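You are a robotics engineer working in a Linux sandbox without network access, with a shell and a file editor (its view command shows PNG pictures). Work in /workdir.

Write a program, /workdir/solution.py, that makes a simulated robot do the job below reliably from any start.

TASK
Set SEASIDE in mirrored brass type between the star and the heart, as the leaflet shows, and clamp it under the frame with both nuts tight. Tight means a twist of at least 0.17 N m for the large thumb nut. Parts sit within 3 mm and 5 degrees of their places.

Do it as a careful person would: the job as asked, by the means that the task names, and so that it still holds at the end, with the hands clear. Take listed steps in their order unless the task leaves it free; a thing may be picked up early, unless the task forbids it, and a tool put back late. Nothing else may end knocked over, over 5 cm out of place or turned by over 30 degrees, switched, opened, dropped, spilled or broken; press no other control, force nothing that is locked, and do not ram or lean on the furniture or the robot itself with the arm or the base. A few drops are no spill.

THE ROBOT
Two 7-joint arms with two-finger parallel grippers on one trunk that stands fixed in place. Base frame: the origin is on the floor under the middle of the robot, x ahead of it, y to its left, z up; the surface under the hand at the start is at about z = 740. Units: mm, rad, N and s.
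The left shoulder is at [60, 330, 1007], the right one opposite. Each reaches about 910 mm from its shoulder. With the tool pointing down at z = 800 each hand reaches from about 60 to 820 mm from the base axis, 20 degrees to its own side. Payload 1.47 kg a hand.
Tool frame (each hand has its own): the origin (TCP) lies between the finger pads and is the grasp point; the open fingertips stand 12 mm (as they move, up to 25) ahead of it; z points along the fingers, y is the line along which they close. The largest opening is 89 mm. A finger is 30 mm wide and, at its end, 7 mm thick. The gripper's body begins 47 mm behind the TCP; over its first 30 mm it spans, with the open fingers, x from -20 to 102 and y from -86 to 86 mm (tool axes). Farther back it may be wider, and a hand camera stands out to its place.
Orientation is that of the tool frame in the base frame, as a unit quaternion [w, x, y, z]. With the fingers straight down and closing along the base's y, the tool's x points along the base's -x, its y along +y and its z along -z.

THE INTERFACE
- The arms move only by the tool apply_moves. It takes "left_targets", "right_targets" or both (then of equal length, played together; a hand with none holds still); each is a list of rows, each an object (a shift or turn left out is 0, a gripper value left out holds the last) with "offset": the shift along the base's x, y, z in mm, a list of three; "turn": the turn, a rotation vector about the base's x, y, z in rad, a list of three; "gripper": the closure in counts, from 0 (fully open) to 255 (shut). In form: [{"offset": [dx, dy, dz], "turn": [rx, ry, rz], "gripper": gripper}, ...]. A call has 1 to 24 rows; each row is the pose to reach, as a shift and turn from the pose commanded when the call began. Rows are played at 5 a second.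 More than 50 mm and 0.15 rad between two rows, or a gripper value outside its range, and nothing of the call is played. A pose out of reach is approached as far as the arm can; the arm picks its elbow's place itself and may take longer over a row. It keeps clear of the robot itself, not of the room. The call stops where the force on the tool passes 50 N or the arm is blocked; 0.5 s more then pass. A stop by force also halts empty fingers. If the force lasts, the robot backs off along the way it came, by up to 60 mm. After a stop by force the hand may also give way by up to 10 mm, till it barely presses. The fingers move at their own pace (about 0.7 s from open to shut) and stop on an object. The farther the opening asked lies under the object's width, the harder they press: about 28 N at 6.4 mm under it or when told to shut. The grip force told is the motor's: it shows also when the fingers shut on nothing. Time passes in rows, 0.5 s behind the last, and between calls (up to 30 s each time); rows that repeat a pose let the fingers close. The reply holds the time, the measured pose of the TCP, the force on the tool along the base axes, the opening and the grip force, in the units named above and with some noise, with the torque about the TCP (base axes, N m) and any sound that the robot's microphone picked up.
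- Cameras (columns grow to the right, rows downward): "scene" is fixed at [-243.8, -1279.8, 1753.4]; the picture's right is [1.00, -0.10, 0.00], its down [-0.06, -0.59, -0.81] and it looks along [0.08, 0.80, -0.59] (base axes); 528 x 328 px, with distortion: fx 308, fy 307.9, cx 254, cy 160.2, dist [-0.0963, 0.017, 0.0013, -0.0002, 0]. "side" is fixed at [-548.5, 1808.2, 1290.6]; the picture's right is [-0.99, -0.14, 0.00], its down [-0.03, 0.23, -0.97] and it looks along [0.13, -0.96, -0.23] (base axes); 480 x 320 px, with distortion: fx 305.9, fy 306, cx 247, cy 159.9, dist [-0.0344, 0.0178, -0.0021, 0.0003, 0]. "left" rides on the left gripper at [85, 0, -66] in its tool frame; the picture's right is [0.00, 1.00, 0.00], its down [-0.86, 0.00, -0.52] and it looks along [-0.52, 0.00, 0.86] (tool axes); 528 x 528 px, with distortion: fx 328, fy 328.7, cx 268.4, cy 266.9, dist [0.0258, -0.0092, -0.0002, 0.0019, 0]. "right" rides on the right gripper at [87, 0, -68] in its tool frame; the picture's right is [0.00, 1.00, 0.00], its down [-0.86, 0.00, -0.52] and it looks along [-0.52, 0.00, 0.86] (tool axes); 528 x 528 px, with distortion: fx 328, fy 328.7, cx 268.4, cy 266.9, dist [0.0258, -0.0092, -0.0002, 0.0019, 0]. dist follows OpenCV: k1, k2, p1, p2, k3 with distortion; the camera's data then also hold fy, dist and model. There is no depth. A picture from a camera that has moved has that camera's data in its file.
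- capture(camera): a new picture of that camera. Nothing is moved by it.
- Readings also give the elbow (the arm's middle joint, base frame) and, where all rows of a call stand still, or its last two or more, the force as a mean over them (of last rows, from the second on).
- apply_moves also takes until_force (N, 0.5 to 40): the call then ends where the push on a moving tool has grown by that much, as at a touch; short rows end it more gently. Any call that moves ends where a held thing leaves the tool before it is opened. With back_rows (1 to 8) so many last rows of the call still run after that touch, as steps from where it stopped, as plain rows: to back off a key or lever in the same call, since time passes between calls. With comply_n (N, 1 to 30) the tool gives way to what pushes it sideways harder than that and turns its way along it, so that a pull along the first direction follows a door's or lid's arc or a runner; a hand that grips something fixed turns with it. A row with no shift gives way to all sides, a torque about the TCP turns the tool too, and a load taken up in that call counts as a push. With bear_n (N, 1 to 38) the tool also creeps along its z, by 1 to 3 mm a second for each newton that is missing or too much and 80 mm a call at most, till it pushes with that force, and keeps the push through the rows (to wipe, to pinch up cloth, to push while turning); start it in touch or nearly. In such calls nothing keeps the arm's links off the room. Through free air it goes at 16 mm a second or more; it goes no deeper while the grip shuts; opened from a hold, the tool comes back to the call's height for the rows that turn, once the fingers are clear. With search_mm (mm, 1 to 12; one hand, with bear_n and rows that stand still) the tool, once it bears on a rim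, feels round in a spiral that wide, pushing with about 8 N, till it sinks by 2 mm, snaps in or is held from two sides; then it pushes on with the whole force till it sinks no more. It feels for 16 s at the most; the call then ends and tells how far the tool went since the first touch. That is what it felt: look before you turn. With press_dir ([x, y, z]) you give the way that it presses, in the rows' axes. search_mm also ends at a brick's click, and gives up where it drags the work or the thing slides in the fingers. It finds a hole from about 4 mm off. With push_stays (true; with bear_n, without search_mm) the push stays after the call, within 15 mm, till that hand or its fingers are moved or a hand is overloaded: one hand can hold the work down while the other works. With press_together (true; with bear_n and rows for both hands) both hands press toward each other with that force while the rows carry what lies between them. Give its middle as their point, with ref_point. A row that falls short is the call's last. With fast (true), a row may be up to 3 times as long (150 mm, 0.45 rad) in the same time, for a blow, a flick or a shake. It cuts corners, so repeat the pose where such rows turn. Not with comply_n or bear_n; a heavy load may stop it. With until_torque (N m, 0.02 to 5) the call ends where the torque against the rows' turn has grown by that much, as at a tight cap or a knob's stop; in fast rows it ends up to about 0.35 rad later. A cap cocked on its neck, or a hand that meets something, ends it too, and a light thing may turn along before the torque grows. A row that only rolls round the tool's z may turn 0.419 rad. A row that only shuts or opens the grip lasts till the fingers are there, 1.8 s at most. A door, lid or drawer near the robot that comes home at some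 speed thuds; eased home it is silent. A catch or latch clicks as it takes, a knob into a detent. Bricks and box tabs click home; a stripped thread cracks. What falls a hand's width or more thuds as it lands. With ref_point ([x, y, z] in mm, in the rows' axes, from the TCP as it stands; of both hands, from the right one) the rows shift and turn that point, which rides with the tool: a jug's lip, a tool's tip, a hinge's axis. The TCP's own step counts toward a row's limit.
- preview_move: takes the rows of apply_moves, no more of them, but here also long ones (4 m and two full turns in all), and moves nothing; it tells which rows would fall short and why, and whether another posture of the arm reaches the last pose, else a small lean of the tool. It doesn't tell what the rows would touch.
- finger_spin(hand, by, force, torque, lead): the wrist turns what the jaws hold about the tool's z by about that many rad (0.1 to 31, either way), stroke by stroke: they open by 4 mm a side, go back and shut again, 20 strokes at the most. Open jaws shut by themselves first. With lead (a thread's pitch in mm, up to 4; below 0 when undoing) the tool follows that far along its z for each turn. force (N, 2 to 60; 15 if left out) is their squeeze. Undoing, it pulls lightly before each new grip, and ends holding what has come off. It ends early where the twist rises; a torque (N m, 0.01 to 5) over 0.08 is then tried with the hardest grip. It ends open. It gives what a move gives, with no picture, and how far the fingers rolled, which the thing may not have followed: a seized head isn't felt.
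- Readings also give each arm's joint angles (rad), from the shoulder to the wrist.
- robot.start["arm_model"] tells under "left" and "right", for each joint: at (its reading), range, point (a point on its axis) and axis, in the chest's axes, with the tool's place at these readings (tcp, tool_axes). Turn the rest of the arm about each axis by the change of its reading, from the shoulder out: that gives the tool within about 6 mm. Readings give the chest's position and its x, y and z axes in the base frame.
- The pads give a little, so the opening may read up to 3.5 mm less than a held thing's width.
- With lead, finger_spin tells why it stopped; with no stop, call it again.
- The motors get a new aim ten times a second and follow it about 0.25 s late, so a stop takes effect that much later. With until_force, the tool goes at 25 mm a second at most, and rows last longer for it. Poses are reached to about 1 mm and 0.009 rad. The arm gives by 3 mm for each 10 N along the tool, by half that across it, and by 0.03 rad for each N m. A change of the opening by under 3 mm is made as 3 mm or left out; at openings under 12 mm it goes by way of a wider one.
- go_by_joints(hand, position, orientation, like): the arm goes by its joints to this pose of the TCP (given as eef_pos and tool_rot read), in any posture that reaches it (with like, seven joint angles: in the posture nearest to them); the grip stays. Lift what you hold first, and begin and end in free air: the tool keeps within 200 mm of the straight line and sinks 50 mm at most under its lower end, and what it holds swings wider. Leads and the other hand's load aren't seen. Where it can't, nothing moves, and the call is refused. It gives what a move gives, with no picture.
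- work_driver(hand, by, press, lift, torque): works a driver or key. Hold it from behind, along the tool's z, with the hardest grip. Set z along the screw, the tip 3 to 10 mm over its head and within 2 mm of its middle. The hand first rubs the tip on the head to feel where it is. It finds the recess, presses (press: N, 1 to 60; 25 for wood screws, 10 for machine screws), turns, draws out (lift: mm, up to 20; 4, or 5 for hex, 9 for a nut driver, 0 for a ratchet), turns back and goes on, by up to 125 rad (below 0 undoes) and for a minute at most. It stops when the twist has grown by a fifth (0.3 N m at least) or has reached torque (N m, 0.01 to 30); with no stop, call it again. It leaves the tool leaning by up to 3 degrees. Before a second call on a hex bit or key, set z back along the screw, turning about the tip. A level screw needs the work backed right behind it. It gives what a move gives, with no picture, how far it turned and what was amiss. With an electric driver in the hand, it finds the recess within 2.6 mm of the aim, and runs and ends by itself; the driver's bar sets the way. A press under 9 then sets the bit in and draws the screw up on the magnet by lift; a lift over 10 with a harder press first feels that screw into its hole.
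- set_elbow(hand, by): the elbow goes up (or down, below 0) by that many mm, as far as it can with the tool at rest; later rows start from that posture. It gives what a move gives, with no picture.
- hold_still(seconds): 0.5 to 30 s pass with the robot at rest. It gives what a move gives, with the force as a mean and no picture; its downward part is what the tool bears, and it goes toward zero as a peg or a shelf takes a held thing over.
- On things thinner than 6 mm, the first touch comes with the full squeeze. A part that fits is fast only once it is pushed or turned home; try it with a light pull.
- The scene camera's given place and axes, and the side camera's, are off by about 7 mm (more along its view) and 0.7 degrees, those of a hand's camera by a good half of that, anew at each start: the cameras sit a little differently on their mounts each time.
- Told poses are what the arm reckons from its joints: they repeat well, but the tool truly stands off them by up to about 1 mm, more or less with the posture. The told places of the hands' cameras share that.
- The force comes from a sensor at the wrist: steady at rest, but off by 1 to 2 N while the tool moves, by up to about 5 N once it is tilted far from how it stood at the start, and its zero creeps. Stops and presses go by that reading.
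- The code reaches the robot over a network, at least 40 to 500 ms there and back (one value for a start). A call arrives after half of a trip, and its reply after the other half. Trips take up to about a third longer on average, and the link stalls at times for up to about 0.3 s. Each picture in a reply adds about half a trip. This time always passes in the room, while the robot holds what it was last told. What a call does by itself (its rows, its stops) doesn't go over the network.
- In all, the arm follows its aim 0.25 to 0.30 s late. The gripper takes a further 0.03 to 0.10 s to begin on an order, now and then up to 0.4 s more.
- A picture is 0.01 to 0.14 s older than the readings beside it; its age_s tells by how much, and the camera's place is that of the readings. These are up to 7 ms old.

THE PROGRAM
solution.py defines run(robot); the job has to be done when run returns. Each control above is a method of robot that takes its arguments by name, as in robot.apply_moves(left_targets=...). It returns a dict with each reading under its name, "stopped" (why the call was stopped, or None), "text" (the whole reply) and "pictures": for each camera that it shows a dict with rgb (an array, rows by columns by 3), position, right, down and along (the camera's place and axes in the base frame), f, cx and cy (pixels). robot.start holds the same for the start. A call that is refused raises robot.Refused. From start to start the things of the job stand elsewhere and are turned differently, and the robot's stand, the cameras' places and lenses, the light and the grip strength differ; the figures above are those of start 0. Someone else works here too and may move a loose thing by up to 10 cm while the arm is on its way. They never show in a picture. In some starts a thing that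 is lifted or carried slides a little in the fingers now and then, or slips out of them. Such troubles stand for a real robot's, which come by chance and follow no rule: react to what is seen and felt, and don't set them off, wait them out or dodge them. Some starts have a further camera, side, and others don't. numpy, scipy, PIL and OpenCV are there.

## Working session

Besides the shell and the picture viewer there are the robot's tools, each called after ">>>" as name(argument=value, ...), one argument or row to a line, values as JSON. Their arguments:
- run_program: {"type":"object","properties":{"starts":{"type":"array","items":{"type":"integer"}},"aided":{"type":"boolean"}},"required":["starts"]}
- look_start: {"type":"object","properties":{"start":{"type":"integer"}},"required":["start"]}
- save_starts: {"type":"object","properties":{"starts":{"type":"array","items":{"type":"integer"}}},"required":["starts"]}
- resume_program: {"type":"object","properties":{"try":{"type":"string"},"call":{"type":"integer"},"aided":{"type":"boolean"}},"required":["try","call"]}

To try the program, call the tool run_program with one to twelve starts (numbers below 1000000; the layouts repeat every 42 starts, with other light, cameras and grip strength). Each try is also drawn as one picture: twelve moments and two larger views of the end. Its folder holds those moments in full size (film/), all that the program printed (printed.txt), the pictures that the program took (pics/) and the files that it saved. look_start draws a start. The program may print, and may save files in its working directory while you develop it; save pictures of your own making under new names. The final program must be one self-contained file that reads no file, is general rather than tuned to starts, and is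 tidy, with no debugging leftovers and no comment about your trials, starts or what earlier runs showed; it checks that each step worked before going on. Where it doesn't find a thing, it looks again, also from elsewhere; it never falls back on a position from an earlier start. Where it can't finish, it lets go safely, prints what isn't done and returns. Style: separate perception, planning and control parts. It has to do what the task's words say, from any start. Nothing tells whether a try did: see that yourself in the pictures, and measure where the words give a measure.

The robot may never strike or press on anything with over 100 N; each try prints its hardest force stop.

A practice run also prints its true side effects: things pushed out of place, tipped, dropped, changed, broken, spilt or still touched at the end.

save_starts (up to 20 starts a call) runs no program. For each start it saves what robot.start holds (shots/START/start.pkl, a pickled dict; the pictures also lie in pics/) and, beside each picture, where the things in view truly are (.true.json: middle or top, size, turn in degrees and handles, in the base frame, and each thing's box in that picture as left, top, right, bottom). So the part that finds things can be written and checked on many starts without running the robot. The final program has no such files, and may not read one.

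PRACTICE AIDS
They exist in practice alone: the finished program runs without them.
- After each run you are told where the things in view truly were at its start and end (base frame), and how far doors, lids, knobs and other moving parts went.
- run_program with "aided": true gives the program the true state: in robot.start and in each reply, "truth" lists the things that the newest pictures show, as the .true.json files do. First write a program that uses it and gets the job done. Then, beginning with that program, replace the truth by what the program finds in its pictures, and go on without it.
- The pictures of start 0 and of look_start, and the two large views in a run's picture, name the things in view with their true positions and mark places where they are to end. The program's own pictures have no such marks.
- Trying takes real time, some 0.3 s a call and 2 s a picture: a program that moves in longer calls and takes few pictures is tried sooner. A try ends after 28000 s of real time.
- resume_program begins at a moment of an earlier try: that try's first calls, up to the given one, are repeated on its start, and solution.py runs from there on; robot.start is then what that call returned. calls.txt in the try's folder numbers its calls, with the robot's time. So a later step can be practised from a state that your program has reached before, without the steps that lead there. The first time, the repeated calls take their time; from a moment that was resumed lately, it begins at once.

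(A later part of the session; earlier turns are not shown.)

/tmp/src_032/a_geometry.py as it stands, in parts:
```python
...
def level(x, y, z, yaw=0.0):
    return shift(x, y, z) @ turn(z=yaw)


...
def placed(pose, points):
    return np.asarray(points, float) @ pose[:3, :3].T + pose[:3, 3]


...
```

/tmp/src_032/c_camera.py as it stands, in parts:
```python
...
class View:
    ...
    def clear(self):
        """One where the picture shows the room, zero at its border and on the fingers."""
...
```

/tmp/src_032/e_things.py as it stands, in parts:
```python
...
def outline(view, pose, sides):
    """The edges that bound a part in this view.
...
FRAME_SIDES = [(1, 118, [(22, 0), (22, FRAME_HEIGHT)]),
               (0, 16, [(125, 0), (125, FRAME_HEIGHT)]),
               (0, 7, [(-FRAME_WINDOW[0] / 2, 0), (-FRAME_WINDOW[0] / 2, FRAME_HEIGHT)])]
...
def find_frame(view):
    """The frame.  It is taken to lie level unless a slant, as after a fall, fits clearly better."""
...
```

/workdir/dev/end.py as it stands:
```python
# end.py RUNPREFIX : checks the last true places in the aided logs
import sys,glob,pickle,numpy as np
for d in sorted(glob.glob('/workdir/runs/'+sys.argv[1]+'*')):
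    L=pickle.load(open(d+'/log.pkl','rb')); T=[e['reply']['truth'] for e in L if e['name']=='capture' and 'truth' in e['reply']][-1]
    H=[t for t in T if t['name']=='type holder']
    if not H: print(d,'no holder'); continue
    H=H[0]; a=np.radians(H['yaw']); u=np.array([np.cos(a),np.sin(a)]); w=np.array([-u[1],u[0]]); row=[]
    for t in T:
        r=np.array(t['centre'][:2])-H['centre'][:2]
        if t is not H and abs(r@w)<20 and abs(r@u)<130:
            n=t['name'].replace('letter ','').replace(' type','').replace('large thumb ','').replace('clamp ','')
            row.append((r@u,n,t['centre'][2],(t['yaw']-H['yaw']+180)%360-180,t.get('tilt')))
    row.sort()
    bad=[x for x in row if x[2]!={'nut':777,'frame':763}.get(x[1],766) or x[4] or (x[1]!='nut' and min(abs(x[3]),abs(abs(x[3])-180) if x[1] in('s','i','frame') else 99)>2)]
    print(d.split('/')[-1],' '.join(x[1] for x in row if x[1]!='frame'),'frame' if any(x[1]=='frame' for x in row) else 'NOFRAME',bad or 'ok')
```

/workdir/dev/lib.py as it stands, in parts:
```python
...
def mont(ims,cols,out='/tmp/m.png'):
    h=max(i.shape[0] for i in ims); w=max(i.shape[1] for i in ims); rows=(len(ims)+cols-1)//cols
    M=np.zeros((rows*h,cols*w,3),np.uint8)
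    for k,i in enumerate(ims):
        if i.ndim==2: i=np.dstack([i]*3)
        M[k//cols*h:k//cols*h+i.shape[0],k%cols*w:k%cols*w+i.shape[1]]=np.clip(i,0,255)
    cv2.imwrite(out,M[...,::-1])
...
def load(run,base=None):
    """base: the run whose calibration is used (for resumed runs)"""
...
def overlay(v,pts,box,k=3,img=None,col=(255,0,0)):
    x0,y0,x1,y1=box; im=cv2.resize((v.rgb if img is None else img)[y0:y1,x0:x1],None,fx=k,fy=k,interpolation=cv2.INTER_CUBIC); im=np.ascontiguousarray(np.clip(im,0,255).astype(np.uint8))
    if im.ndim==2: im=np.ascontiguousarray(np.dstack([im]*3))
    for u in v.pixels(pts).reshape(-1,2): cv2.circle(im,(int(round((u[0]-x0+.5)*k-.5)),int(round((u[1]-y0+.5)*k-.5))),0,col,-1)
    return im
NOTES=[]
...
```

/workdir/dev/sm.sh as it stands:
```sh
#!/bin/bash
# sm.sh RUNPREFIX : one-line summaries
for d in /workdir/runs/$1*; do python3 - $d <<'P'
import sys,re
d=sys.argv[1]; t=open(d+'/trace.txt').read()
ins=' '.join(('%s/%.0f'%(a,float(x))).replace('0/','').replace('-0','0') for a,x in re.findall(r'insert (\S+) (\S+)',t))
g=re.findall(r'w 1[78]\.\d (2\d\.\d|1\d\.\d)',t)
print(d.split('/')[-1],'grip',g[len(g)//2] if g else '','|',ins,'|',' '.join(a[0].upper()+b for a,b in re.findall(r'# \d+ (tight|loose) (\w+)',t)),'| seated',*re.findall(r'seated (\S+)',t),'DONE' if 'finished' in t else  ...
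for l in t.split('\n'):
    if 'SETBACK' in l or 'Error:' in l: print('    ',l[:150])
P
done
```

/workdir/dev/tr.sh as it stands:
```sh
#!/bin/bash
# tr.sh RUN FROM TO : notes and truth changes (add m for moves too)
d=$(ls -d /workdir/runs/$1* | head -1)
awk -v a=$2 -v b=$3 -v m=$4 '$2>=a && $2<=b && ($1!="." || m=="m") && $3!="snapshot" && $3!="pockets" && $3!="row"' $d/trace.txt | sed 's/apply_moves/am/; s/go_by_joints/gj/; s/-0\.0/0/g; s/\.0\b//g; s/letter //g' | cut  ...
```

>>> run_program(
  starts=[1,31,32,33,34,35,36,37,38,39,40,41],
  aided=true,
)

```text
start 1: the program ran to its end; ended at 725 s after 433 calls; force stops 0; side effects: none; picture: runs/032_start1/film.png
truly, at the start (base frame, mm): type holder middle [575.0, -133.0, 760.0], turned -14.0 degrees; star type middle [612.0, 118.0, 760.0], turned -90.0 degrees; letter s type middle [684.0, 178.0, 760.0], turned 90.0 degrees; letter e type middle [540.0, 298.0, 760.0], turned -82.0 degrees; letter a type middle [540.0, 118.0, 760.0], turned -90.0 degrees; letter s type middle [612.0, 238.0, 760.0], turned 0.0 degrees; letter i type middle [540.0, 238.0, 760.0], turned -96.0 degrees; letter d type middle [689.0, 256.0, 760.0], turned -129.0 degrees; letter e type middle [612.0, 178.0, 760.0], turned -180.0 degrees; heart type middle [540.0, 178.0, 760.0], turned -85.0 degrees; clamp frame middle [661.0, -385.0, 756.0], turned -66.0 degrees; large thumb nut middle [544.0, -320.0, 758.0], turned -91.0 degrees; large thumb nut middle [543.0, -400.0, 758.0], turned -91.0 degrees; letter t type middle [612.0, 298.0, 760.0], turned 85.0 degrees; type board middle [610.0, 220.0, 744.0], turned -90.0 degrees; letter r type middle [684.0, 298.0, 760.0], turned -90.0 degrees
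truly, at the end (base frame, mm): type holder middle [402.0, -6.0, 760.0], turned -90.0 degrees; star type middle [402.0, -91.0, 766.0], turned -90.0 degrees; letter s type middle [402.0, -7.0, 766.0], turned 90.0 degrees; letter e type middle [403.0, 57.0, 766.0], turned -90.0 degrees; letter a type middle [402.0, -28.0, 766.0], turned -90.0 degrees; letter s type middle [402.0, -69.0, 766.0], turned -90.0 degrees; letter i type middle [402.0, 14.0, 766.0], turned -90.0 degrees; letter d type middle [402.0, 35.0, 766.0], turned -90.0 degrees; letter e type middle [402.0, -48.0, 766.0], turned -90.0 degrees; heart type middle [403.0, 77.0, 766.0], turned -91.0 degrees; clamp frame middle [402.0, -7.0, 763.0], turned -90.0 degrees; eyelet tin middle [515.0, -625.0, 755.0], turned -84.0 degrees; red tape gun middle [399.0, -728.0, 769.0], turned 0.0 degrees; clamp board middle [588.0, -391.0, 748.0], turned -91.0 degrees; letter t type middle [612.0, 298.0, 760.0], turned 85.0 degrees; type board middle [610.0, 220.0, 744.0], turned -90.0 degrees
SEASIDE is set and clamped.

start 31: the program ran to its end; ended at 666 s after 395 calls; force stops 0; side effects: none; picture: runs/032_start31/film.png
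truly, at the start (base frame, mm): type holder middle [603.0, -20.0, 760.0], turned 7.0 degrees; star type middle [612.0, 168.0, 760.0], turned -90.0 degrees; letter s type middle [684.0, 228.0, 760.0], turned 90.0 degrees; letter e type middle [554.0, 363.0, 760.0], turned -149.0 degrees; letter a type middle [540.0, 168.0, 760.0], turned -90.0 degrees; letter s type middle [612.0, 288.0, 760.0], turned 0.0 degrees; letter i type middle [552.0, 300.0, 760.0], turned 49.0 degrees; letter d type middle [704.0, 298.0, 760.0], turned -112.0 degrees; letter e type middle [612.0, 228.0, 760.0], turned -180.0 degrees; heart type middle [540.0, 228.0, 760.0], turned -85.0 degrees; clamp frame middle [647.0, -365.0, 759.0], turned -89.0 degrees; large thumb nut middle [545.0, -298.0, 758.0], turned -89.0 degrees; large thumb nut middle [547.0, -378.0, 758.0], turned -89.0 degrees; type board middle [610.0, 270.0, 744.0], turned -90.0 degrees; letter t type middle [612.0, 348.0, 760.0], turned 85.0 degrees; letter f type middle [684.0, 168.0, 760.0], turned -90.0 degrees
truly, at the end (base frame, mm): type holder middle [400.0, -5.0, 760.0], turned 90.0 degrees; star type middle [401.0, 80.0, 766.0], turned 90.0 degrees; letter s type middle [400.0, -5.0, 766.0], turned 90.0 degrees; letter e type middle [401.0, 37.0, 766.0], turned 90.0 degrees; letter a type middle [400.0, 16.0, 766.0], turned 90.0 degrees; letter s type middle [401.0, 58.0, 766.0], turned 90.0 degrees; letter i type middle [400.0, -26.0, 766.0], turned 90.0 degrees; letter d type middle [400.0, -47.0, 766.0], turned 90.0 degrees; letter e type middle [400.0, -68.0, 766.0], turned 90.0 degrees; heart type middle [400.0, -89.0, 766.0], turned 90.0 degrees; clamp frame middle [401.0, -5.0, 763.0], turned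 -90.0 degrees; large thumb nut middle [401.0, 107.0, 777.0], turned -106.0 degrees; eyelet tin middle [515.0, -575.0, 755.0], turned -84.0 degrees; red tape gun middle [399.0, -678.0, 769.0], turned 0.0 degrees; clamp board middle [592.0, -367.0, 748.0], turned -89.0 degrees; letter t type middle [612.0, 348.0, 760.0], turned 85.0 degrees
SEASIDE is set and clamped.

start 32: the program ran to its end; ended at 875 s after 514 calls; force stops 0; side effects: none; picture: runs/032_start32/film.png
truly, at the start (base frame, mm): type holder middle [694.0, -75.0, 760.0], turned -11.0 degrees; star type middle [722.0, 185.0, 760.0], turned 127.0 degrees; letter s type middle [784.0, 228.0, 760.0], turned 90.0 degrees; letter e type middle [651.0, 365.0, 760.0], turned 75.0 degrees; letter a type middle [640.0, 168.0, 760.0], turned -90.0 degrees; letter s type middle [712.0, 288.0, 760.0], turned 0.0 degrees; letter i type middle [642.0, 270.0, 760.0], turned 37.0 degrees; letter d type middle [784.0, 288.0, 760.0], turned 90.0 degrees; letter e type middle [712.0, 228.0, 760.0], turned -180.0 degrees; heart type middle [640.0, 228.0, 760.0], turned -85.0 degrees; clamp frame middle [751.0, -341.0, 759.0], turned -82.0 degrees; large thumb nut middle [642.0, -286.0, 758.0], turned -82.0 degrees; large thumb nut middle [668.0, -331.0, 758.0], turned 160.0 degrees; red tape gun middle [499.0, -677.0, 769.0], turned 0.0 degrees; eyelet tin middle [615.0, -575.0, 755.0], turned -84.0 degrees; brown carton left bottom flap middle [388.0, -850.0, 750.0], turned to 0.0 degrees (shut 90.0, open 0.0)
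truly, at the end (base frame, mm): type holder middle [401.0, -7.0, 760.0], turned -90.0 degrees; star type middle [401.0, -92.0, 766.0], turned -91.0 degrees; letter s type middle [401.0, -70.0, 766.0], turned -90.0 degrees; letter e type middle [402.0, 56.0, 766.0], turned -91.0 degrees; letter a type middle [401.0, -28.0, 766.0], turned -91.0 degrees; letter s type middle [402.0, -7.0, 766.0], turned -90.0 degrees; letter i type middle [402.0, 14.0, 766.0], turned 89.0 degrees; letter d type middle [402.0, 35.0, 766.0], turned -91.0 degrees; letter e type middle [401.0, -49.0, 766.0], turned -90.0 degrees; heart type middle [402.0, 77.0, 766.0], turned -90.0 degrees; clamp frame middle [402.0, -7.0, 763.0], turned -90.0 degrees; large thumb nut middle [400.0, -119.0, 777.0], turned -106.0 degrees; large thumb nut middle [402.0, 105.0, 777.0], turned 137.0 degrees; red tape gun middle [499.0, -677.0, 769.0], turned 0.0 degrees; eyelet tin middle [615.0, -575.0, 755.0], turned -84.0 degrees; brown carton left bottom flap middle [388.0, -850.0, 750.0], turned to 0.0 degrees (shut 90.0, open 0.0)
truly, parts that move: brown carton left bottom flap turns from 90 (shut) to 0 (open) degrees: 0 at the start, 0 to 0 on the way, 0 at the end
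SEASIDE is set and clamped.

start 33: the program ran to its end; ended at 754 s after 386 calls; force stops 0; side effects: none; picture: runs/032_start33/film.png
truly, at the start (base frame, mm): type holder middle [545.0, -93.0, 760.0], turned 117.0 degrees; star type middle [612.0, 118.0, 760.0], turned -90.0 degrees; letter s type middle [684.0, 178.0, 760.0], turned 90.0 degrees; letter e type middle [540.0, 298.0, 760.0], turned -82.0 degrees; letter a type middle [540.0, 118.0, 760.0], turned -90.0 degrees; letter s type middle [612.0, 238.0, 760.0], turned 0.0 degrees; letter i type middle [540.0, 238.0, 760.0], turned -96.0 degrees; letter d type middle [684.0, 238.0, 760.0], turned 90.0 degrees; letter e type middle [606.0, 194.0, 760.0], turned 131.0 degrees; heart type middle [540.0, 178.0, 760.0], turned -85.0 degrees; clamp frame middle [664.0, -388.0, 759.0], turned -89.0 degrees; large thumb nut middle [562.0, -330.0, 758.0], turned 177.0 degrees; large thumb nut middle [569.0, -374.0, 758.0], turned -53.0 degrees; letter t type middle [612.0, 298.0, 760.0], turned 85.0 degrees; type board middle [610.0, 220.0, 744.0], turned -90.0 degrees; letter r type middle [684.0, 298.0, 760.0], turned -90.0 degrees
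truly, at the end (base frame, mm): type holder middle [401.0, -6.0, 760.0], turned 90.0 degrees; star type middle [402.0, 78.0, 766.0], turned 90.0 degrees; letter s type middle [402.0, -5.0, 766.0], turned 89.0 degrees; letter e type middle [401.0, -69.0, 766.0], turned 90.0 degrees; letter a type middle [402.0, 15.0, 766.0], turned 90.0 degrees; letter s type middle [402.0, 58.0, 766.0], turned 90.0 degrees; letter i type middle [401.0, -27.0, 766.0], turned -90.0 degrees; letter d type middle [401.0, -48.0, 766.0], turned 90.0 degrees; letter e type middle [402.0, 36.0, 766.0], turned 90.0 degrees; heart type middle [401.0, -89.0, 766.0], turned 90.0 degrees; clamp frame middle [401.0, -6.0, 763.0], turned -90.0 degrees; eyelet tin middle [515.0, -625.0, 755.0], turned -84.0 degrees; red tape gun middle [399.0, -728.0, 769.0], turned 0.0 degrees; clamp board middle [609.0, -389.0, 748.0], turned -89.0 degrees; letter t type middle [612.0, 298.0, 760.0], turned 85.0 degrees; type board middle [610.0, 220.0, 744.0], turned -90.0 degrees
SEASIDE is set and clamped.

start 34: the program ran to its end; ended at 652 s after 384 calls; force stops 0; side effects: none; picture: runs/032_start34/film.png
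truly, at the start (base frame, mm): type holder middle [649.0, -19.0, 760.0], turned -1.0 degrees; star type middle [662.0, 218.0, 760.0], turned -90.0 degrees; letter s type middle [744.0, 295.0, 760.0], turned -155.0 degrees; letter e type middle [590.0, 398.0, 760.0], turned -82.0 degrees; letter a type middle [590.0, 218.0, 760.0], turned -90.0 degrees; letter s type middle [677.0, 339.0, 760.0], turned 155.0 degrees; letter i type middle [590.0, 338.0, 760.0], turned -96.0 degrees; letter d type middle [734.0, 338.0, 760.0], turned 90.0 degrees; letter e type middle [672.0, 290.0, 760.0], turned 66.0 degrees; heart type middle [590.0, 278.0, 760.0], turned -85.0 degrees; clamp frame middle [707.0, -248.0, 759.0], turned -86.0 degrees; large thumb nut middle [603.0, -184.0, 758.0], turned -86.0 degrees; large thumb nut middle [608.0, -264.0, 758.0], turned -86.0 degrees; letter t type middle [662.0, 398.0, 760.0], turned 85.0 degrees; type board middle [660.0, 320.0, 744.0], turned -90.0 degrees; letter r type middle [734.0, 398.0, 760.0], turned -90.0 degrees
truly, at the end (base frame, mm): type holder middle [401.0, 4.0, 760.0], turned 90.0 degrees; star type middle [401.0, 87.0, 766.0], turned 90.0 degrees; letter s type middle [401.0, 67.0, 766.0], turned -90.0 degrees; letter e type middle [401.0, 45.0, 766.0], turned 90.0 degrees; letter a type middle [401.0, 25.0, 766.0], turned 90.0 degrees; letter s type middle [401.0, 4.0, 766.0], turned 90.0 degrees; letter i type middle [401.0, -18.0, 766.0], turned -90.0 degrees; letter d type middle [401.0, -38.0, 766.0], turned 90.0 degrees; letter e type middle [401.0, -59.0, 766.0], turned 90.0 degrees; heart type middle [401.0, -81.0, 766.0], turned 90.0 degrees; clamp frame middle [401.0, 3.0, 763.0], turned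 -90.0 degrees; large thumb nut middle [401.0, 116.0, 777.0], turned -111.0 degrees; red tape gun middle [449.0, -628.0, 769.0], turned 0.0 degrees; eyelet tin middle [565.0, -525.0, 755.0], turned -84.0 degrees; letter t type middle [662.0, 398.0, 760.0], turned 85.0 degrees; brown carton left bottom flap middle [338.0, -800.0, 750.0], turned to 0.0 degrees (shut 90.0, open 0.0)
truly, parts that move: brown carton left bottom flap turns from 90 (shut) to 0 (open) degrees: 0 at the start, 0 to 0 on the way, 0 at the end
SEASIDE is set and clamped.

start 35: the program ran to its end; ended at 667 s after 387 calls; force stops 0; side effects: none; picture: runs/032_start35/film.png
truly, at the start (base frame, mm): type holder middle [646.0, 36.0, 760.0], turned 82.0 degrees; star type middle [612.0, 218.0, 760.0], turned -90.0 degrees; letter s type middle [684.0, 278.0, 760.0], turned 90.0 degrees; letter e type middle [540.0, 398.0, 760.0], turned -82.0 degrees; letter a type middle [540.0, 218.0, 760.0], turned -90.0 degrees; letter s type middle [632.0, 355.0, 760.0], turned -96.0 degrees; letter i type middle [540.0, 338.0, 760.0], turned -96.0 degrees; letter d type middle [684.0, 338.0, 760.0], turned 90.0 degrees; letter e type middle [630.0, 272.0, 760.0], turned -59.0 degrees; heart type middle [540.0, 278.0, 760.0], turned -85.0 degrees; clamp frame middle [649.0, -278.0, 759.0], turned -89.0 degrees; large thumb nut middle [548.0, -209.0, 758.0], turned -89.0 degrees; large thumb nut middle [559.0, -262.0, 758.0], turned -91.0 degrees; letter t type middle [612.0, 398.0, 760.0], turned 85.0 degrees; type board middle [610.0, 320.0, 744.0], turned -90.0 degrees; clamp board middle [594.0, -279.0, 748.0], turned -89.0 degrees
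truly, at the end (base frame, mm): type holder middle [399.0, 6.0, 760.0], turned 90.0 degrees; star type middle [400.0, 90.0, 766.0], turned 90.0 degrees; letter s type middle [399.0, 6.0, 766.0], turned 90.0 degrees; letter e type middle [398.0, -57.0, 766.0], turned 90.0 degrees; letter a type middle [399.0, 27.0, 766.0], turned 90.0 degrees; letter s type middle [399.0, 69.0, 766.0], turned -90.0 degrees; letter i type middle [399.0, -15.0, 766.0], turned -90.0 degrees; letter d type middle [399.0, -36.0, 766.0], turned 89.0 degrees; letter e type middle [399.0, 48.0, 766.0], turned 90.0 degrees; heart type middle [398.0, -79.0, 766.0], turned 90.0 degrees; clamp frame middle [399.0, 6.0, 763.0], turned -90.0 degrees; large thumb nut middle [400.0, 118.0, 777.0], turned -109.0 degrees; red tape gun middle [399.0, -628.0, 769.0], turned 0.0 degrees; eyelet tin middle [515.0, -525.0, 755.0], turned -84.0 degrees; letter t type middle [612.0, 398.0, 760.0], turned 85.0 degrees; type board middle [610.0, 320.0, 744.0], turned -90.0 degrees
truly, parts that move: brown carton left wall turns from 90 (shut) to 0 (open) degrees: 2 at the start, 2 to 2 on the way, 2 at the end
SEASIDE is set and clamped.

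start 36: the program ran to its end; ended at 1230 s after 710 calls; force stops 0; side effects: none; picture: runs/032_start36/film.png
truly, at the start (base frame, mm): type holder middle [639.0, -133.0, 760.0], turned 7.0 degrees; star type middle [662.0, 118.0, 760.0], turned -90.0 degrees; letter s type middle [734.0, 178.0, 760.0], turned 90.0 degrees; letter e type middle [606.0, 301.0, 760.0], turned 159.0 degrees; letter a type middle [590.0, 118.0, 760.0], turned -90.0 degrees; letter s type middle [662.0, 238.0, 760.0], turned 0.0 degrees; letter i type middle [590.0, 238.0, 760.0], turned -96.0 degrees; letter d type middle [730.0, 227.0, 760.0], turned -143.0 degrees; letter e type middle [662.0, 178.0, 760.0], turned -180.0 degrees; clamp frame middle [706.0, -411.0, 759.0], turned -89.0 degrees; large thumb nut middle [604.0, -343.0, 758.0], turned -89.0 degrees; large thumb nut middle [601.0, -400.0, 758.0], turned -119.0 degrees; clamp board middle [651.0, -412.0, 748.0], turned -89.0 degrees
truly, at the end (base frame, mm): type holder middle [401.0, -4.0, 760.0], turned 89.0 degrees; star type middle [401.0, 80.0, 766.0], turned 90.0 degrees; letter s type middle [402.0, 59.0, 766.0], turned 89.0 degrees; letter e type middle [401.0, 38.0, 766.0], turned 90.0 degrees; clamp frame middle [401.0, -4.0, 763.0], turned -90.0 degrees; eyelet tin middle [565.0, -625.0, 755.0], turned -84.0 degrees; red tape gun middle [449.0, -727.0, 769.0], turned 0.0 degrees; clamp board middle [651.0, -412.0, 748.0], turned -89.0 degrees
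SEASIDE is set and clamped.

start 37: the program ran to its end; ended at 660 s after 395 calls; force stops 0; side effects: none; picture: runs/032_start37/film.png
truly, at the start (base frame, mm): type holder middle [581.0, -108.0, 760.0], turned -153.0 degrees; star type middle [612.0, 118.0, 760.0], turned -90.0 degrees; letter s type middle [684.0, 178.0, 760.0], turned 90.0 degrees; letter e type middle [540.0, 298.0, 760.0], turned -82.0 degrees; letter a type middle [540.0, 118.0, 760.0], turned -90.0 degrees; letter s type middle [602.0, 248.0, 760.0], turned 113.0 degrees; letter i type middle [540.0, 238.0, 760.0], turned -96.0 degrees; letter d type middle [684.0, 238.0, 760.0], turned 90.0 degrees; letter e type middle [612.0, 178.0, 760.0], turned -180.0 degrees; heart type middle [540.0, 178.0, 760.0], turned -85.0 degrees; clamp frame middle [652.0, -408.0, 759.0], turned -94.0 degrees; large thumb nut middle [558.0, -330.0, 758.0], turned -94.0 degrees; large thumb nut middle [542.0, -395.0, 758.0], turned -37.0 degrees; letter t type middle [612.0, 298.0, 760.0], turned 85.0 degrees; type board middle [610.0, 220.0, 744.0], turned -90.0 degrees; letter r type middle [684.0, 298.0, 760.0], turned -90.0 degrees
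truly, at the end (base frame, mm): type holder middle [400.0, -4.0, 760.0], turned -90.0 degrees; star type middle [400.0, -88.0, 766.0], turned -90.0 degrees; letter s type middle [400.0, -4.0, 766.0], turned 90.0 degrees; letter e type middle [400.0, 59.0, 766.0], turned -90.0 degrees; letter a type middle [400.0, -25.0, 766.0], turned -90.0 degrees; letter s type middle [400.0, -67.0, 766.0], turned 90.0 degrees; letter i type middle [400.0, 17.0, 766.0], turned -90.0 degrees; letter d type middle [400.0, 38.0, 766.0], turned -90.0 degrees; letter e type middle [400.0, -46.0, 766.0], turned -90.0 degrees; heart type middle [400.0, 80.0, 766.0], turned -90.0 degrees; clamp frame middle [400.0, -4.0, 763.0], turned -90.0 degrees; eyelet tin middle [515.0, -625.0, 755.0], turned -84.0 degrees; red tape gun middle [399.0, -728.0, 769.0], turned 0.0 degrees; clamp board middle [597.0, -404.0, 748.0], turned -94.0 degrees; letter t type middle [612.0, 298.0, 760.0], turned 85.0 degrees; type board middle [610.0, 220.0, 744.0], turned -90.0 degrees
SEASIDE is set and clamped.

start 38: the program ran to its end; ended at 801 s after 436 calls; force stops 0; side effects: none; picture: runs/032_start38/film.png
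truly, at the start (base frame, mm): type holder middle [684.0, -40.0, 760.0], turned 144.0 degrees; star type middle [712.0, 168.0, 760.0], turned -90.0 degrees; letter s type middle [782.0, 239.0, 760.0], turned 91.0 degrees; letter e type middle [642.0, 332.0, 760.0], turned 51.0 degrees; letter a type middle [640.0, 168.0, 760.0], turned -90.0 degrees; letter s type middle [712.0, 288.0, 760.0], turned 0.0 degrees; letter i type middle [640.0, 288.0, 760.0], turned -96.0 degrees; letter d type middle [784.0, 288.0, 760.0], turned 90.0 degrees; letter e type middle [716.0, 244.0, 760.0], turned 73.0 degrees; heart type middle [640.0, 228.0, 760.0], turned -85.0 degrees; clamp frame middle [743.0, -344.0, 759.0], turned -94.0 degrees; large thumb nut middle [648.0, -268.0, 758.0], turned -94.0 degrees; large thumb nut middle [659.0, -339.0, 758.0], turned 14.0 degrees; clamp board middle [689.0, -341.0, 748.0], turned -94.0 degrees; letter t type middle [712.0, 348.0, 760.0], turned 85.0 degrees; type board middle [710.0, 270.0, 744.0], turned -90.0 degrees
truly, at the end (base frame, mm): type holder middle [401.0, -5.0, 760.0], turned 90.0 degrees; star type middle [402.0, 78.0, 766.0], turned 90.0 degrees; letter s type middle [401.0, 57.0, 766.0], turned 90.0 degrees; letter e type middle [401.0, 36.0, 766.0], turned 90.0 degrees; letter a type middle [401.0, 16.0, 766.0], turned 90.0 degrees; letter s type middle [401.0, -6.0, 766.0], turned -90.0 degrees; letter i type middle [401.0, -27.0, 766.0], turned -90.0 degrees; letter d type middle [401.0, -47.0, 766.0], turned 90.0 degrees; letter e type middle [401.0, -69.0, 766.0], turned 90.0 degrees; heart type middle [401.0, -90.0, 766.0], turned 90.0 degrees; clamp frame middle [402.0, -5.0, 763.0], turned -90.0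 degrees; large thumb nut middle [401.0, 107.0, 777.0], turned -119.0 degrees; red tape gun middle [499.0, -677.0, 769.0], turned 0.0 degrees; eyelet tin middle [615.0, -575.0, 755.0], turned -84.0 degrees; clamp board middle [689.0, -341.0, 748.0], turned -94.0 degrees; brown carton left bottom flap middle [388.0, -850.0, 750.0], turned to 0.0 degrees (shut 90.0, open 0.0)
truly, parts that move: brown carton left bottom flap turns from 90 (shut) to 0 (open) degrees: 0 at the start, 0 to 0 on the way, 0 at the end
SEASIDE is set and clamped.

start 39: the program ran to its end; ended at 731 s after 455 calls; force stops 0; side effects: none; picture: runs/032_start39/film.png
truly, at the start (base frame, mm): type holder middle [595.0, 28.0, 760.0], turned -4.0 degrees; star type middle [612.0, 218.0, 760.0], turned -90.0 degrees; letter s type middle [684.0, 278.0, 760.0], turned 90.0 degrees; letter e type middle [540.0, 398.0, 760.0], turned -82.0 degrees; letter a type middle [540.0, 218.0, 760.0], turned -90.0 degrees; letter s type middle [612.0, 338.0, 760.0], turned 0.0 degrees; letter i type middle [540.0, 338.0, 760.0], turned -96.0 degrees; letter d type middle [684.0, 338.0, 760.0], turned 90.0 degrees; letter e type middle [612.0, 278.0, 760.0], turned -180.0 degrees; heart type middle [540.0, 278.0, 760.0], turned -85.0 degrees; clamp frame middle [671.0, -288.0, 759.0], turned -89.0 degrees; large thumb nut middle [586.0, -232.0, 758.0], turned -124.0 degrees; large thumb nut middle [574.0, -279.0, 758.0], turned -37.0 degrees; clamp board middle [616.0, -289.0, 748.0], turned -89.0 degrees; type board middle [610.0, 320.0, 744.0], turned -90.0 degrees; letter t type middle [612.0, 398.0, 760.0], turned 85.0 degrees
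truly, at the end (base frame, mm): type holder middle [401.0, 6.0, 760.0], turned 84.0 degrees; star type middle [410.0, 89.0, 766.0], turned 84.0 degrees; letter s type middle [402.0, 6.0, 766.0], turned 84.0 degrees; letter e type middle [406.0, 48.0, 766.0], turned 84.0 degrees; letter a type middle [404.0, 27.0, 766.0], turned 84.0 degrees; letter s type middle [408.0, 68.0, 766.0], turned 84.0 degrees; letter i type middle [399.0, -15.0, 766.0], turned -96.0 degrees; letter d type middle [397.0, -36.0, 766.0], turned 84.0 degrees; letter e type middle [395.0, -57.0, 766.0], turned 84.0 degrees; heart type middle [393.0, -78.0, 766.0], turned 84.0 degrees; clamp frame middle [401.0, 5.0, 763.0], turned -96.0 degrees; large thumb nut middle [413.0, 117.0, 777.0], turned -146.0 degrees; large thumb nut middle [389.0, -106.0, 777.0], turned -59.0 degrees; red tape gun middle [399.0, -628.0, 769.0], turned 0.0 degrees; eyelet tin middle [515.0, -525.0, 755.0], turned -84.0 degrees; letter t type middle [612.0, 398.0, 760.0], turned 85.0 degrees
truly, parts that move: brown carton left wall turns from 90 (shut) to 0 (open) degrees: 2 at the start, 2 to 2 on the way, 2 at the end
SEASIDE is set and clamped.

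start 40: the program ran to its end; ended at 654 s after 389 calls; force stops 0; side effects: none; picture: runs/032_start40/film.png
truly, at the start (base frame, mm): type holder middle [624.0, -71.0, 760.0], turned -29.0 degrees; star type middle [661.0, 127.0, 760.0], turned -91.0 degrees; letter s type middle [730.0, 203.0, 760.0], turned 57.0 degrees; letter e type middle [593.0, 308.0, 760.0], turned -83.0 degrees; letter a type middle [589.0, 128.0, 760.0], turned -91.0 degrees; letter s type middle [651.0, 233.0, 760.0], turned 10.0 degrees; letter i type middle [591.0, 248.0, 760.0], turned -97.0 degrees; letter d type middle [735.0, 245.0, 760.0], turned 89.0 degrees; letter e type middle [662.0, 187.0, 760.0], turned 179.0 degrees; heart type middle [590.0, 188.0, 760.0], turned -86.0 degrees; clamp frame middle [707.0, -417.0, 759.0], turned -89.0 degrees; large thumb nut middle [606.0, -348.0, 758.0], turned -89.0 degrees; large thumb nut middle [607.0, -428.0, 758.0], turned -89.0 degrees; type board middle [661.0, 229.0, 744.0], turned -91.0 degrees; letter t type middle [665.0, 307.0, 760.0], turned 84.0 degrees; letter f type middle [733.0, 125.0, 760.0], turned -91.0 degrees
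truly, at the end (base frame, mm): type holder middle [401.0, -7.0, 760.0], turned -90.0 degrees; star type middle [401.0, -91.0, 766.0], turned -90.0 degrees; letter s type middle [401.0, -7.0, 766.0], turned 90.0 degrees; letter e type middle [402.0, 56.0, 766.0], turned -91.0 degrees; letter a type middle [401.0, -28.0, 766.0], turned -91.0 degrees; letter s type middle [400.0, -70.0, 766.0], turned 90.0 degrees; letter i type middle [401.0, 14.0, 766.0], turned -91.0 degrees; letter d type middle [402.0, 35.0, 766.0], turned -90.0 degrees; letter e type middle [400.0, -49.0, 766.0], turned -91.0 degrees; heart type middle [402.0, 77.0, 766.0], turned -90.0 degrees; clamp frame middle [402.0, -8.0, 763.0], turned -91.0 degrees; large thumb nut middle [400.0, -119.0, 777.0], turned -115.0 degrees; large thumb nut middle [402.0, 105.0, 777.0], turned -113.0 degrees; eyelet tin middle [565.0, -625.0, 755.0], turned -84.0 degrees; red tape gun middle [449.0, -727.0, 769.0], turned 0.0 degrees; clamp board middle [652.0, -418.0, 748.0], turned -89.0 degrees
SEASIDE is set and clamped.

start 41: the program ran to its end; ended at 756 s after 407 calls; force stops 0; side effects: none; picture: runs/032_start41/film.png
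truly, at the start (base frame, mm): type holder middle [619.0, -91.0, 760.0], turned 54.0 degrees; star type middle [607.0, 132.0, 760.0], turned 11.0 degrees; letter s type middle [668.0, 193.0, 760.0], turned 116.0 degrees; letter e type middle [540.0, 298.0, 760.0], turned -82.0 degrees; letter a type middle [540.0, 118.0, 760.0], turned -90.0 degrees; letter s type middle [612.0, 238.0, 760.0], turned 0.0 degrees; letter i type middle [540.0, 238.0, 760.0], turned -96.0 degrees; letter d type middle [684.0, 238.0, 760.0], turned 90.0 degrees; letter e type middle [609.0, 188.0, 760.0], turned -155.0 degrees; heart type middle [540.0, 178.0, 760.0], turned -85.0 degrees; clamp frame middle [643.0, -372.0, 756.0], turned -102.0 degrees; large thumb nut middle [541.0, -302.0, 758.0], turned 131.0 degrees; large thumb nut middle [564.0, -390.0, 758.0], turned -87.0 degrees; type board middle [610.0, 220.0, 744.0], turned -90.0 degrees; letter t type middle [612.0, 298.0, 760.0], turned 85.0 degrees; letter f type middle [684.0, 118.0, 760.0], turned -90.0 degrees
truly, at the end (base frame, mm): type holder middle [399.0, -4.0, 760.0], turned 90.0 degrees; star type middle [399.0, 80.0, 766.0], turned 90.0 degrees; letter s type middle [399.0, -4.0, 766.0], turned 90.0 degrees; letter e type middle [399.0, 38.0, 766.0], turned 90.0 degrees; letter a type middle [399.0, 17.0, 766.0], turned 90.0 degrees; letter s type middle [399.0, 58.0, 766.0], turned 90.0 degrees; letter i type middle [399.0, -25.0, 766.0], turned -90.0 degrees; letter d type middle [399.0, -46.0, 766.0], turned 90.0 degrees; letter e type middle [399.0, -67.0, 766.0], turned 90.0 degrees; heart type middle [399.0, -89.0, 766.0], turned 90.0 degrees; clamp frame middle [400.0, -4.0, 763.0], turned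 -90.0 degrees; large thumb nut middle [399.0, 108.0, 777.0], turned 108.0 degrees; large thumb nut middle [398.0, -116.0, 777.0], turned -109.0 degrees; eyelet tin middle [515.0, -625.0, 755.0], turned -84.0 degrees; red tape gun middle [399.0, -728.0, 769.0], turned 0.0 degrees; clamp board middle [608.0, -377.0, 748.0], turned -87.0 degrees
SEASIDE is set and clamped.
```

```bash
cd /workdir/dev; ./sm.sh 032; python3 end.py 032
```

```text
032_start1 grip 27.0 | 0 0 0 0 0 0 0 5/0 0 0 0 0 | L7 T8 T7 T0 | seated 0.50 -0.25 0.00 DONE
     # 79 SETBACK set_type [2] the left hand missed its grip
032_start31 grip 28.8 | 0 4 0 1/0 0 0 0 2 0 2/11 1/0 0 | T7 T7 T0 | seated 0.75 0.75 0.00 DONE
032_start32 grip 27.7 | 0 0 0 0 0 0 3 0 2 1 0 0 | T7 T7 T0 | seated 0.25 0.50 0.75 DONE
     # 63 SETBACK set_type [1] the left hand missed its grip
     # 147 SETBACK set_type [4] a part slipped out of the left hand
     # 231 SETBACK set_type [7] a part slipped out of the left hand
032_start33 grip 28.2 | 0 0 0 0 0 0 0 0 1/0 0 1/0 0 | T7 T7 T0 | seated -0.25 0.25 0.00 DONE
032_start34 grip 28.1 | 0 0 0 0 0 0 0 0 0 1 0 0 | T7 T7 T0 | seated 0.25 0.25 0.00 DONE
032_start35 grip 26.0 | 0 0 0 0 0 0 2/0 0 0 0 0 0 | T7 T7 T0 | seated 1.00 0.50 1.00 DONE
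032_start36 grip 25.0 | 0 1 0 0 0 0 0 0 0 0 0 0 | T7 T7 T0 | seated 0.50 1.00 0.75 DONE
     # 101 SETBACK set_type [3] a part slipped out of the left hand
     # 123 SETBACK set_type [3] a part slipped out of the left hand
     # 146 SETBACK set_type [3] a part slipped out of the left hand
     # 244 SETBACK set_type [5] a part slipped out of the left hand
     # 301 SETBACK set_type [7] the left hand missed its grip
     # 340 SETBACK set_type [8] a part slipped out of the left hand
     # 391 SETBACK lay_frame [] the fingers met something on the way down
     # 431 SETBACK lay_frame [] the fingers met something on the way down
     # 444 SETBACK lay_frame [] the right hand missed its grip
     # 490 SETBACK put_nut [-1] a part slipped out of the right hand
032_start37 grip 28.3 | 0 0 0 0 2 0 0 0 0 1 2 3 | T7 T7 T0 | seated 1.00 0.75 0.50 DONE
     # 129 SETBACK set_type [5] the left hand missed its grip
032_start38 grip 28.0 | 2/0 0 0 0 0 0 1/0 0 0 0 0 0 | T7 T7 T0 | seated 0.50 1.25 0.25 DONE
032_start39 grip 23.1 | 3 0 0 0 1 0 0 0 0 4/11 0 0 | T7 T7 T0 | seated 0.25 0.00 0.50 DONE
     # 49 SETBACK set_type [0] a part slipped out of the left hand
     # 210 SETBACK set_type [8] a part slipped out of the left hand
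     # 231 SETBACK set_type [8] a part slipped out of the left hand
032_start40 grip 28.0 | 0 0 5/0 0 0 0 0 0 0 1 0 1/0 | T7 T7 T0 | seated 0.75 1.25 0.50 DONE
032_start41 grip 23.7 | 0 0 0 3 0 0 0 0 0 0 0 0 | T7 T7 T0 | seated 0.75 0.75 0.25 DONE
     # 169 SETBACK set_type [7] a part slipped out of the left hand
032_start1 nut heart e d i s a e s star nut frame ok
032_start31 nut heart e d i s a e s star nut frame ok
032_start32 nut heart e d i s a e s star nut frame ok
032_start33 nut heart e d i s a e s star nut frame ok
032_start34 nut heart e d i s a e s star nut frame ok
032_start35 nut heart e d i s a e s star nut frame ok
032_start36 nut heart e d i s a e s star nut frame ok
032_start37 nut heart e d i s a e s star nut frame ok
032_start38 nut heart e d i s a e s star nut frame ok
032_start39 nut heart e d i s a e s star nut frame ok
032_start40 nut heart e d i s a e s star nut frame ok
032_start41 nut heart e d i s a e s star nut frame ok
```

```bash
cd /workdir/dev; ./tr.sh 032_start36 372 462 m | grep -vE "gj|^T.* type" | sed 's/large thumb //g; s/clamp //g' | cut -c1-150 | head -64
```

```text
# 372 plan <707.1 -411.9 758|0 0 -88.7> <-15 0 17.9|180 0 180> 62 2.71
. 374 am r  624.8 [706.8, -396.5, 990.3] F [0.3, -0.3, 0] w 61.5 0  
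# 376 frame <709.8 -411.9 756.7|0 0 89.1> 0.94 0.38 0.64 2
# 376 frame <709 -415.5 794.1|0 0 91.2> 0.85 0.78 0.78 1
. 378 am r  631.2 [483.9, -133.2, 1080.1] F [0.4, 0.1, 0.1] w 88.7 0.1  
# 380 frame <718.3 -396.1 744.3|0 0 91.2> 0.85 0.87 0.88 2
# 380 plan <718.3 -396.1 744.3|0 0 -88.8> <-15 0 17.9|180 0 180> 62 3.61
. 382 am r  636.3 [718.5, -381.5, 990] F [0.2, -0.3, 0] w 61.5 0.1  
# 384 frame <709.4 -412.2 756.9|0 0 89.3> 0.96 0.42 0.63 2
# 384 frame <710.7 -413.9 796.4|0 0 91.4> 0.88 0.77 0.76 1
. 386 am r  642 [483.3, -133.5, 1079.8] F [0.2, -0.4, 0] w 88.7 0.2  
# 388 frame <719.1 -396.1 743.5|0 0 91.2> 0.85 0.86 0.86 2
# 388 plan <719.1 -396.1 743.5|0 0 -88.8> <-15 0 17.9|180 0 180> 62 3.61
. 389 am r  645.1 [483.2, -133.5, 1079.7] F [0.5, -0.2, 0] w 61.5 0.1  
. 390 am r  649.2 [719, -381, 858.3] F [0.1, -0.5, -0.1] w 61.5 0  
. 391 am r {'until_force': 5} 653.4 [719.3, -380.2, 783.3] F [-0.3, -0.4, 0.5] w 62.1 0.8 row 17: TOUCH 
# 391 SETBACK lay_frame [] the fingers met something on the way down
. 392 am r  655.3 [718.4, -380.7, 782.1] F [-0.1, -0.3, 0] w 70 0.1  
. 393 am r  656.8 [717.8, -381.3, 855.8] F [0.2, -0.6, -0.5] w 70 0.1  
. 395 am r  660 [482.6, -132.9, 1079.5] F [0.4, -0.4, -0.1] w 88.7 0.1  
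# 397 frame <719.4 -396.6 743.9|0 0 91.4> 0.85 0.85 0.85 2
# 397 plan <719.4 -396.6 743.9|0 0 91.4> <-15 0 17.9|180 0 180> 62 3.66
. 399 am r  668.4 [719.7, -411.8, 989.7] F [0.3, -0.5, 0.2] w 62.1 0  
# 401 frame <712.3 -438.7 797.6|1.2 0.4 91.3> 0.90 0.34 0.96 1
# 401 frame <712.3 -438.2 796|0 0 91.3> 0.84 0.97 0.96 1
. 403 am r  677.5 [482.7, -133.7, 1079.9] F [0.3, -0.5, -0.2] w 88.7 0.2  
# 405 frame <717.7 -395.9 745.5|0 0 91.2> 0.85 0.85 0.88 1
# 405 frame <699.2 -387.9 767.3|0 0 91.2> 0.86 0.87 0.91 1
# 408 frame <710.1 -392.7 753.2|0 0 91.2> 0.79 0.89 0.89 1
# 408 frame <704.5 -389.6 761.1|0 0 91.2> 0.74 0.89 0.92 1
# 411 frame <708.7 -413 756.8|0 0 91.1> 0.85 0.96 0.96 2
# 411 plan <708.7 -413 756.8|0 0 -88.9> <-15 0 17.9|180 0 180> 62 3.61
. 413 am r  691.6 [708.2, -398.5, 990] F [0, -0.4, -0.4] w 62.1 0  
# 415 frame <709.6 -411.9 756.7|0 0 89.2> 0.93 0.32 0.62 2
# 415 frame <709.1 -415.7 794|0 0 91.3> 0.84 0.77 0.77 1
. 417 am r  697.2 [482.5, -133.3, 1080.4] F [0.3, -0.1, -0.3] w 88.7 0.1  
# 419 frame <719.6 -396.8 744.5|0 0 91.3> 0.84 0.87 0.87 2
# 419 plan <719.6 -396.8 744.5|0 0 91.3> <-15 0 17.9|180 0 180> 62 3.66
. 421 am r  705.7 [720, -411.7, 990.4] F [0.4, -0.3, 0.2] w 62.1 0  
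# 423 frame <712.3 -438.3 798|0.7 0.5 91.3> 0.90 0.48 0.98 1
# 423 frame <709.1 -423 775.7|0 0 91.3> 0.84 0.71 0.76 1
. 425 am r  714.8 [482.6, -133, 1079.6] F [0.5, -0.3, -0.1] w 88.7 0.1  
# 427 frame <718.8 -396.5 744.2|0 0 91.3> 0.85 0.85 0.86 2
# 427 plan <718.8 -396.5 744.2|0 0 91.3> <-15 0 17.9|180 0 180> 62 3.66
. 428 am r  718 [482.6, -133, 1079.6] F [0.2, -0.4, -0.1] w 62.1 0.1  
. 429 am r  722.7 [617.8, -292.1, 952.8] F [0, -0.4, 0.1] w 62.1 0.2  
. 430 am r  726.6 [718.8, -412, 856.8] F [0.2, -0.3, -0.1] w 62.1 0.1  
. 431 am r {'until_force': 5} 730.8 [719.5, -411.4, 783] F [0.2, -0.4, 1.3] w 62.1 0.5 row 17: TOUCH 
# 431 SETBACK lay_frame [] the fingers met something on the way down
. 432 am r  731.9 [719.5, -411.4, 782.9] F [0.4, -0.1, 0.4] w 70 0.1  
. 433 am r  733.4 [719, -412, 857] F [0.5, -0.3, -0.5] w 70 0  
. 435 am r  739.7 [482.4, -132.7, 1080.1] F [0.4, -0.2, 0] w 88.1 0  
# 437 frame <718.8 -396.1 743.6|0 0 91.2> 0.85 0.86 0.87 2
# 437 plan <718.8 -396.1 743.6|0 0 -88.8> <-28 0 17.9|180 0 180> 62 7.51
. 439 am r  745 [718.1, -368, 989.7] F [0.2, -0.2, -0.1] w 62.1 0.1  
# 441 frame <709.6 -411.8 756.9|0 0 89.1> 0.97 0.41 0.62 2
# 441 frame <710 -378.7 795.2|0 0 91.2> 0.89 0.84 0.82 2
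# 441 plan <710 -378.7 795.2|0 0 -88.8> <-15 0 17.9|180 0 180> 62 0.53
. 442 am r  749 [709.5, -363.9, 856.5] F [0.1, -0.4, -0.2] w 62.1 0  
. 443 am r {'until_force': 5} 752.3 [709.7, -363.6, 813] F [0.3, -0.4, -0.1] w 62.1 0.1  
. 444 am r  753.6 [709.7, -363.6, 813.1] F [0.4, -0.4, 0.1] w 0 19.7  
# 444 SETBACK lay_frame [] the right hand missed its grip
. 445 am r  754.7 [709.7, -363.6, 813.1] F [0.2, -0.3, 0.2] w 10 0  
. 446 am r  756 [709.4, -363.8, 856.6] F [0.2, -0.4, 0] w 10 0.1  
```

```bash
cd /workdir/dev; cat > /tmp/b.py <<'E'
from lib import *
V=load('032_start36'); ims=[]
true=level(706,-411,756,radians(91))
for n,box in ((376,(160,0,400,330)),(380,(280,110,528,330))):
    v=V[n]; NOTES.clear(); find_frame(v); p=NOTES[0][1]
    ims.append(overlay(v,placed(p,outline(v,p,FRAME_SIDES).points[::3]),box,k=2,img=255*(v.rgb/255)**0.6))
    ims.append(overlay(v,np.zeros((0,3)),box,k=2,img=255*(v.rgb/255)**0.6))
mont(ims[:3],3)
E
./py /tmp/b.py
```

```text
(no output)
```

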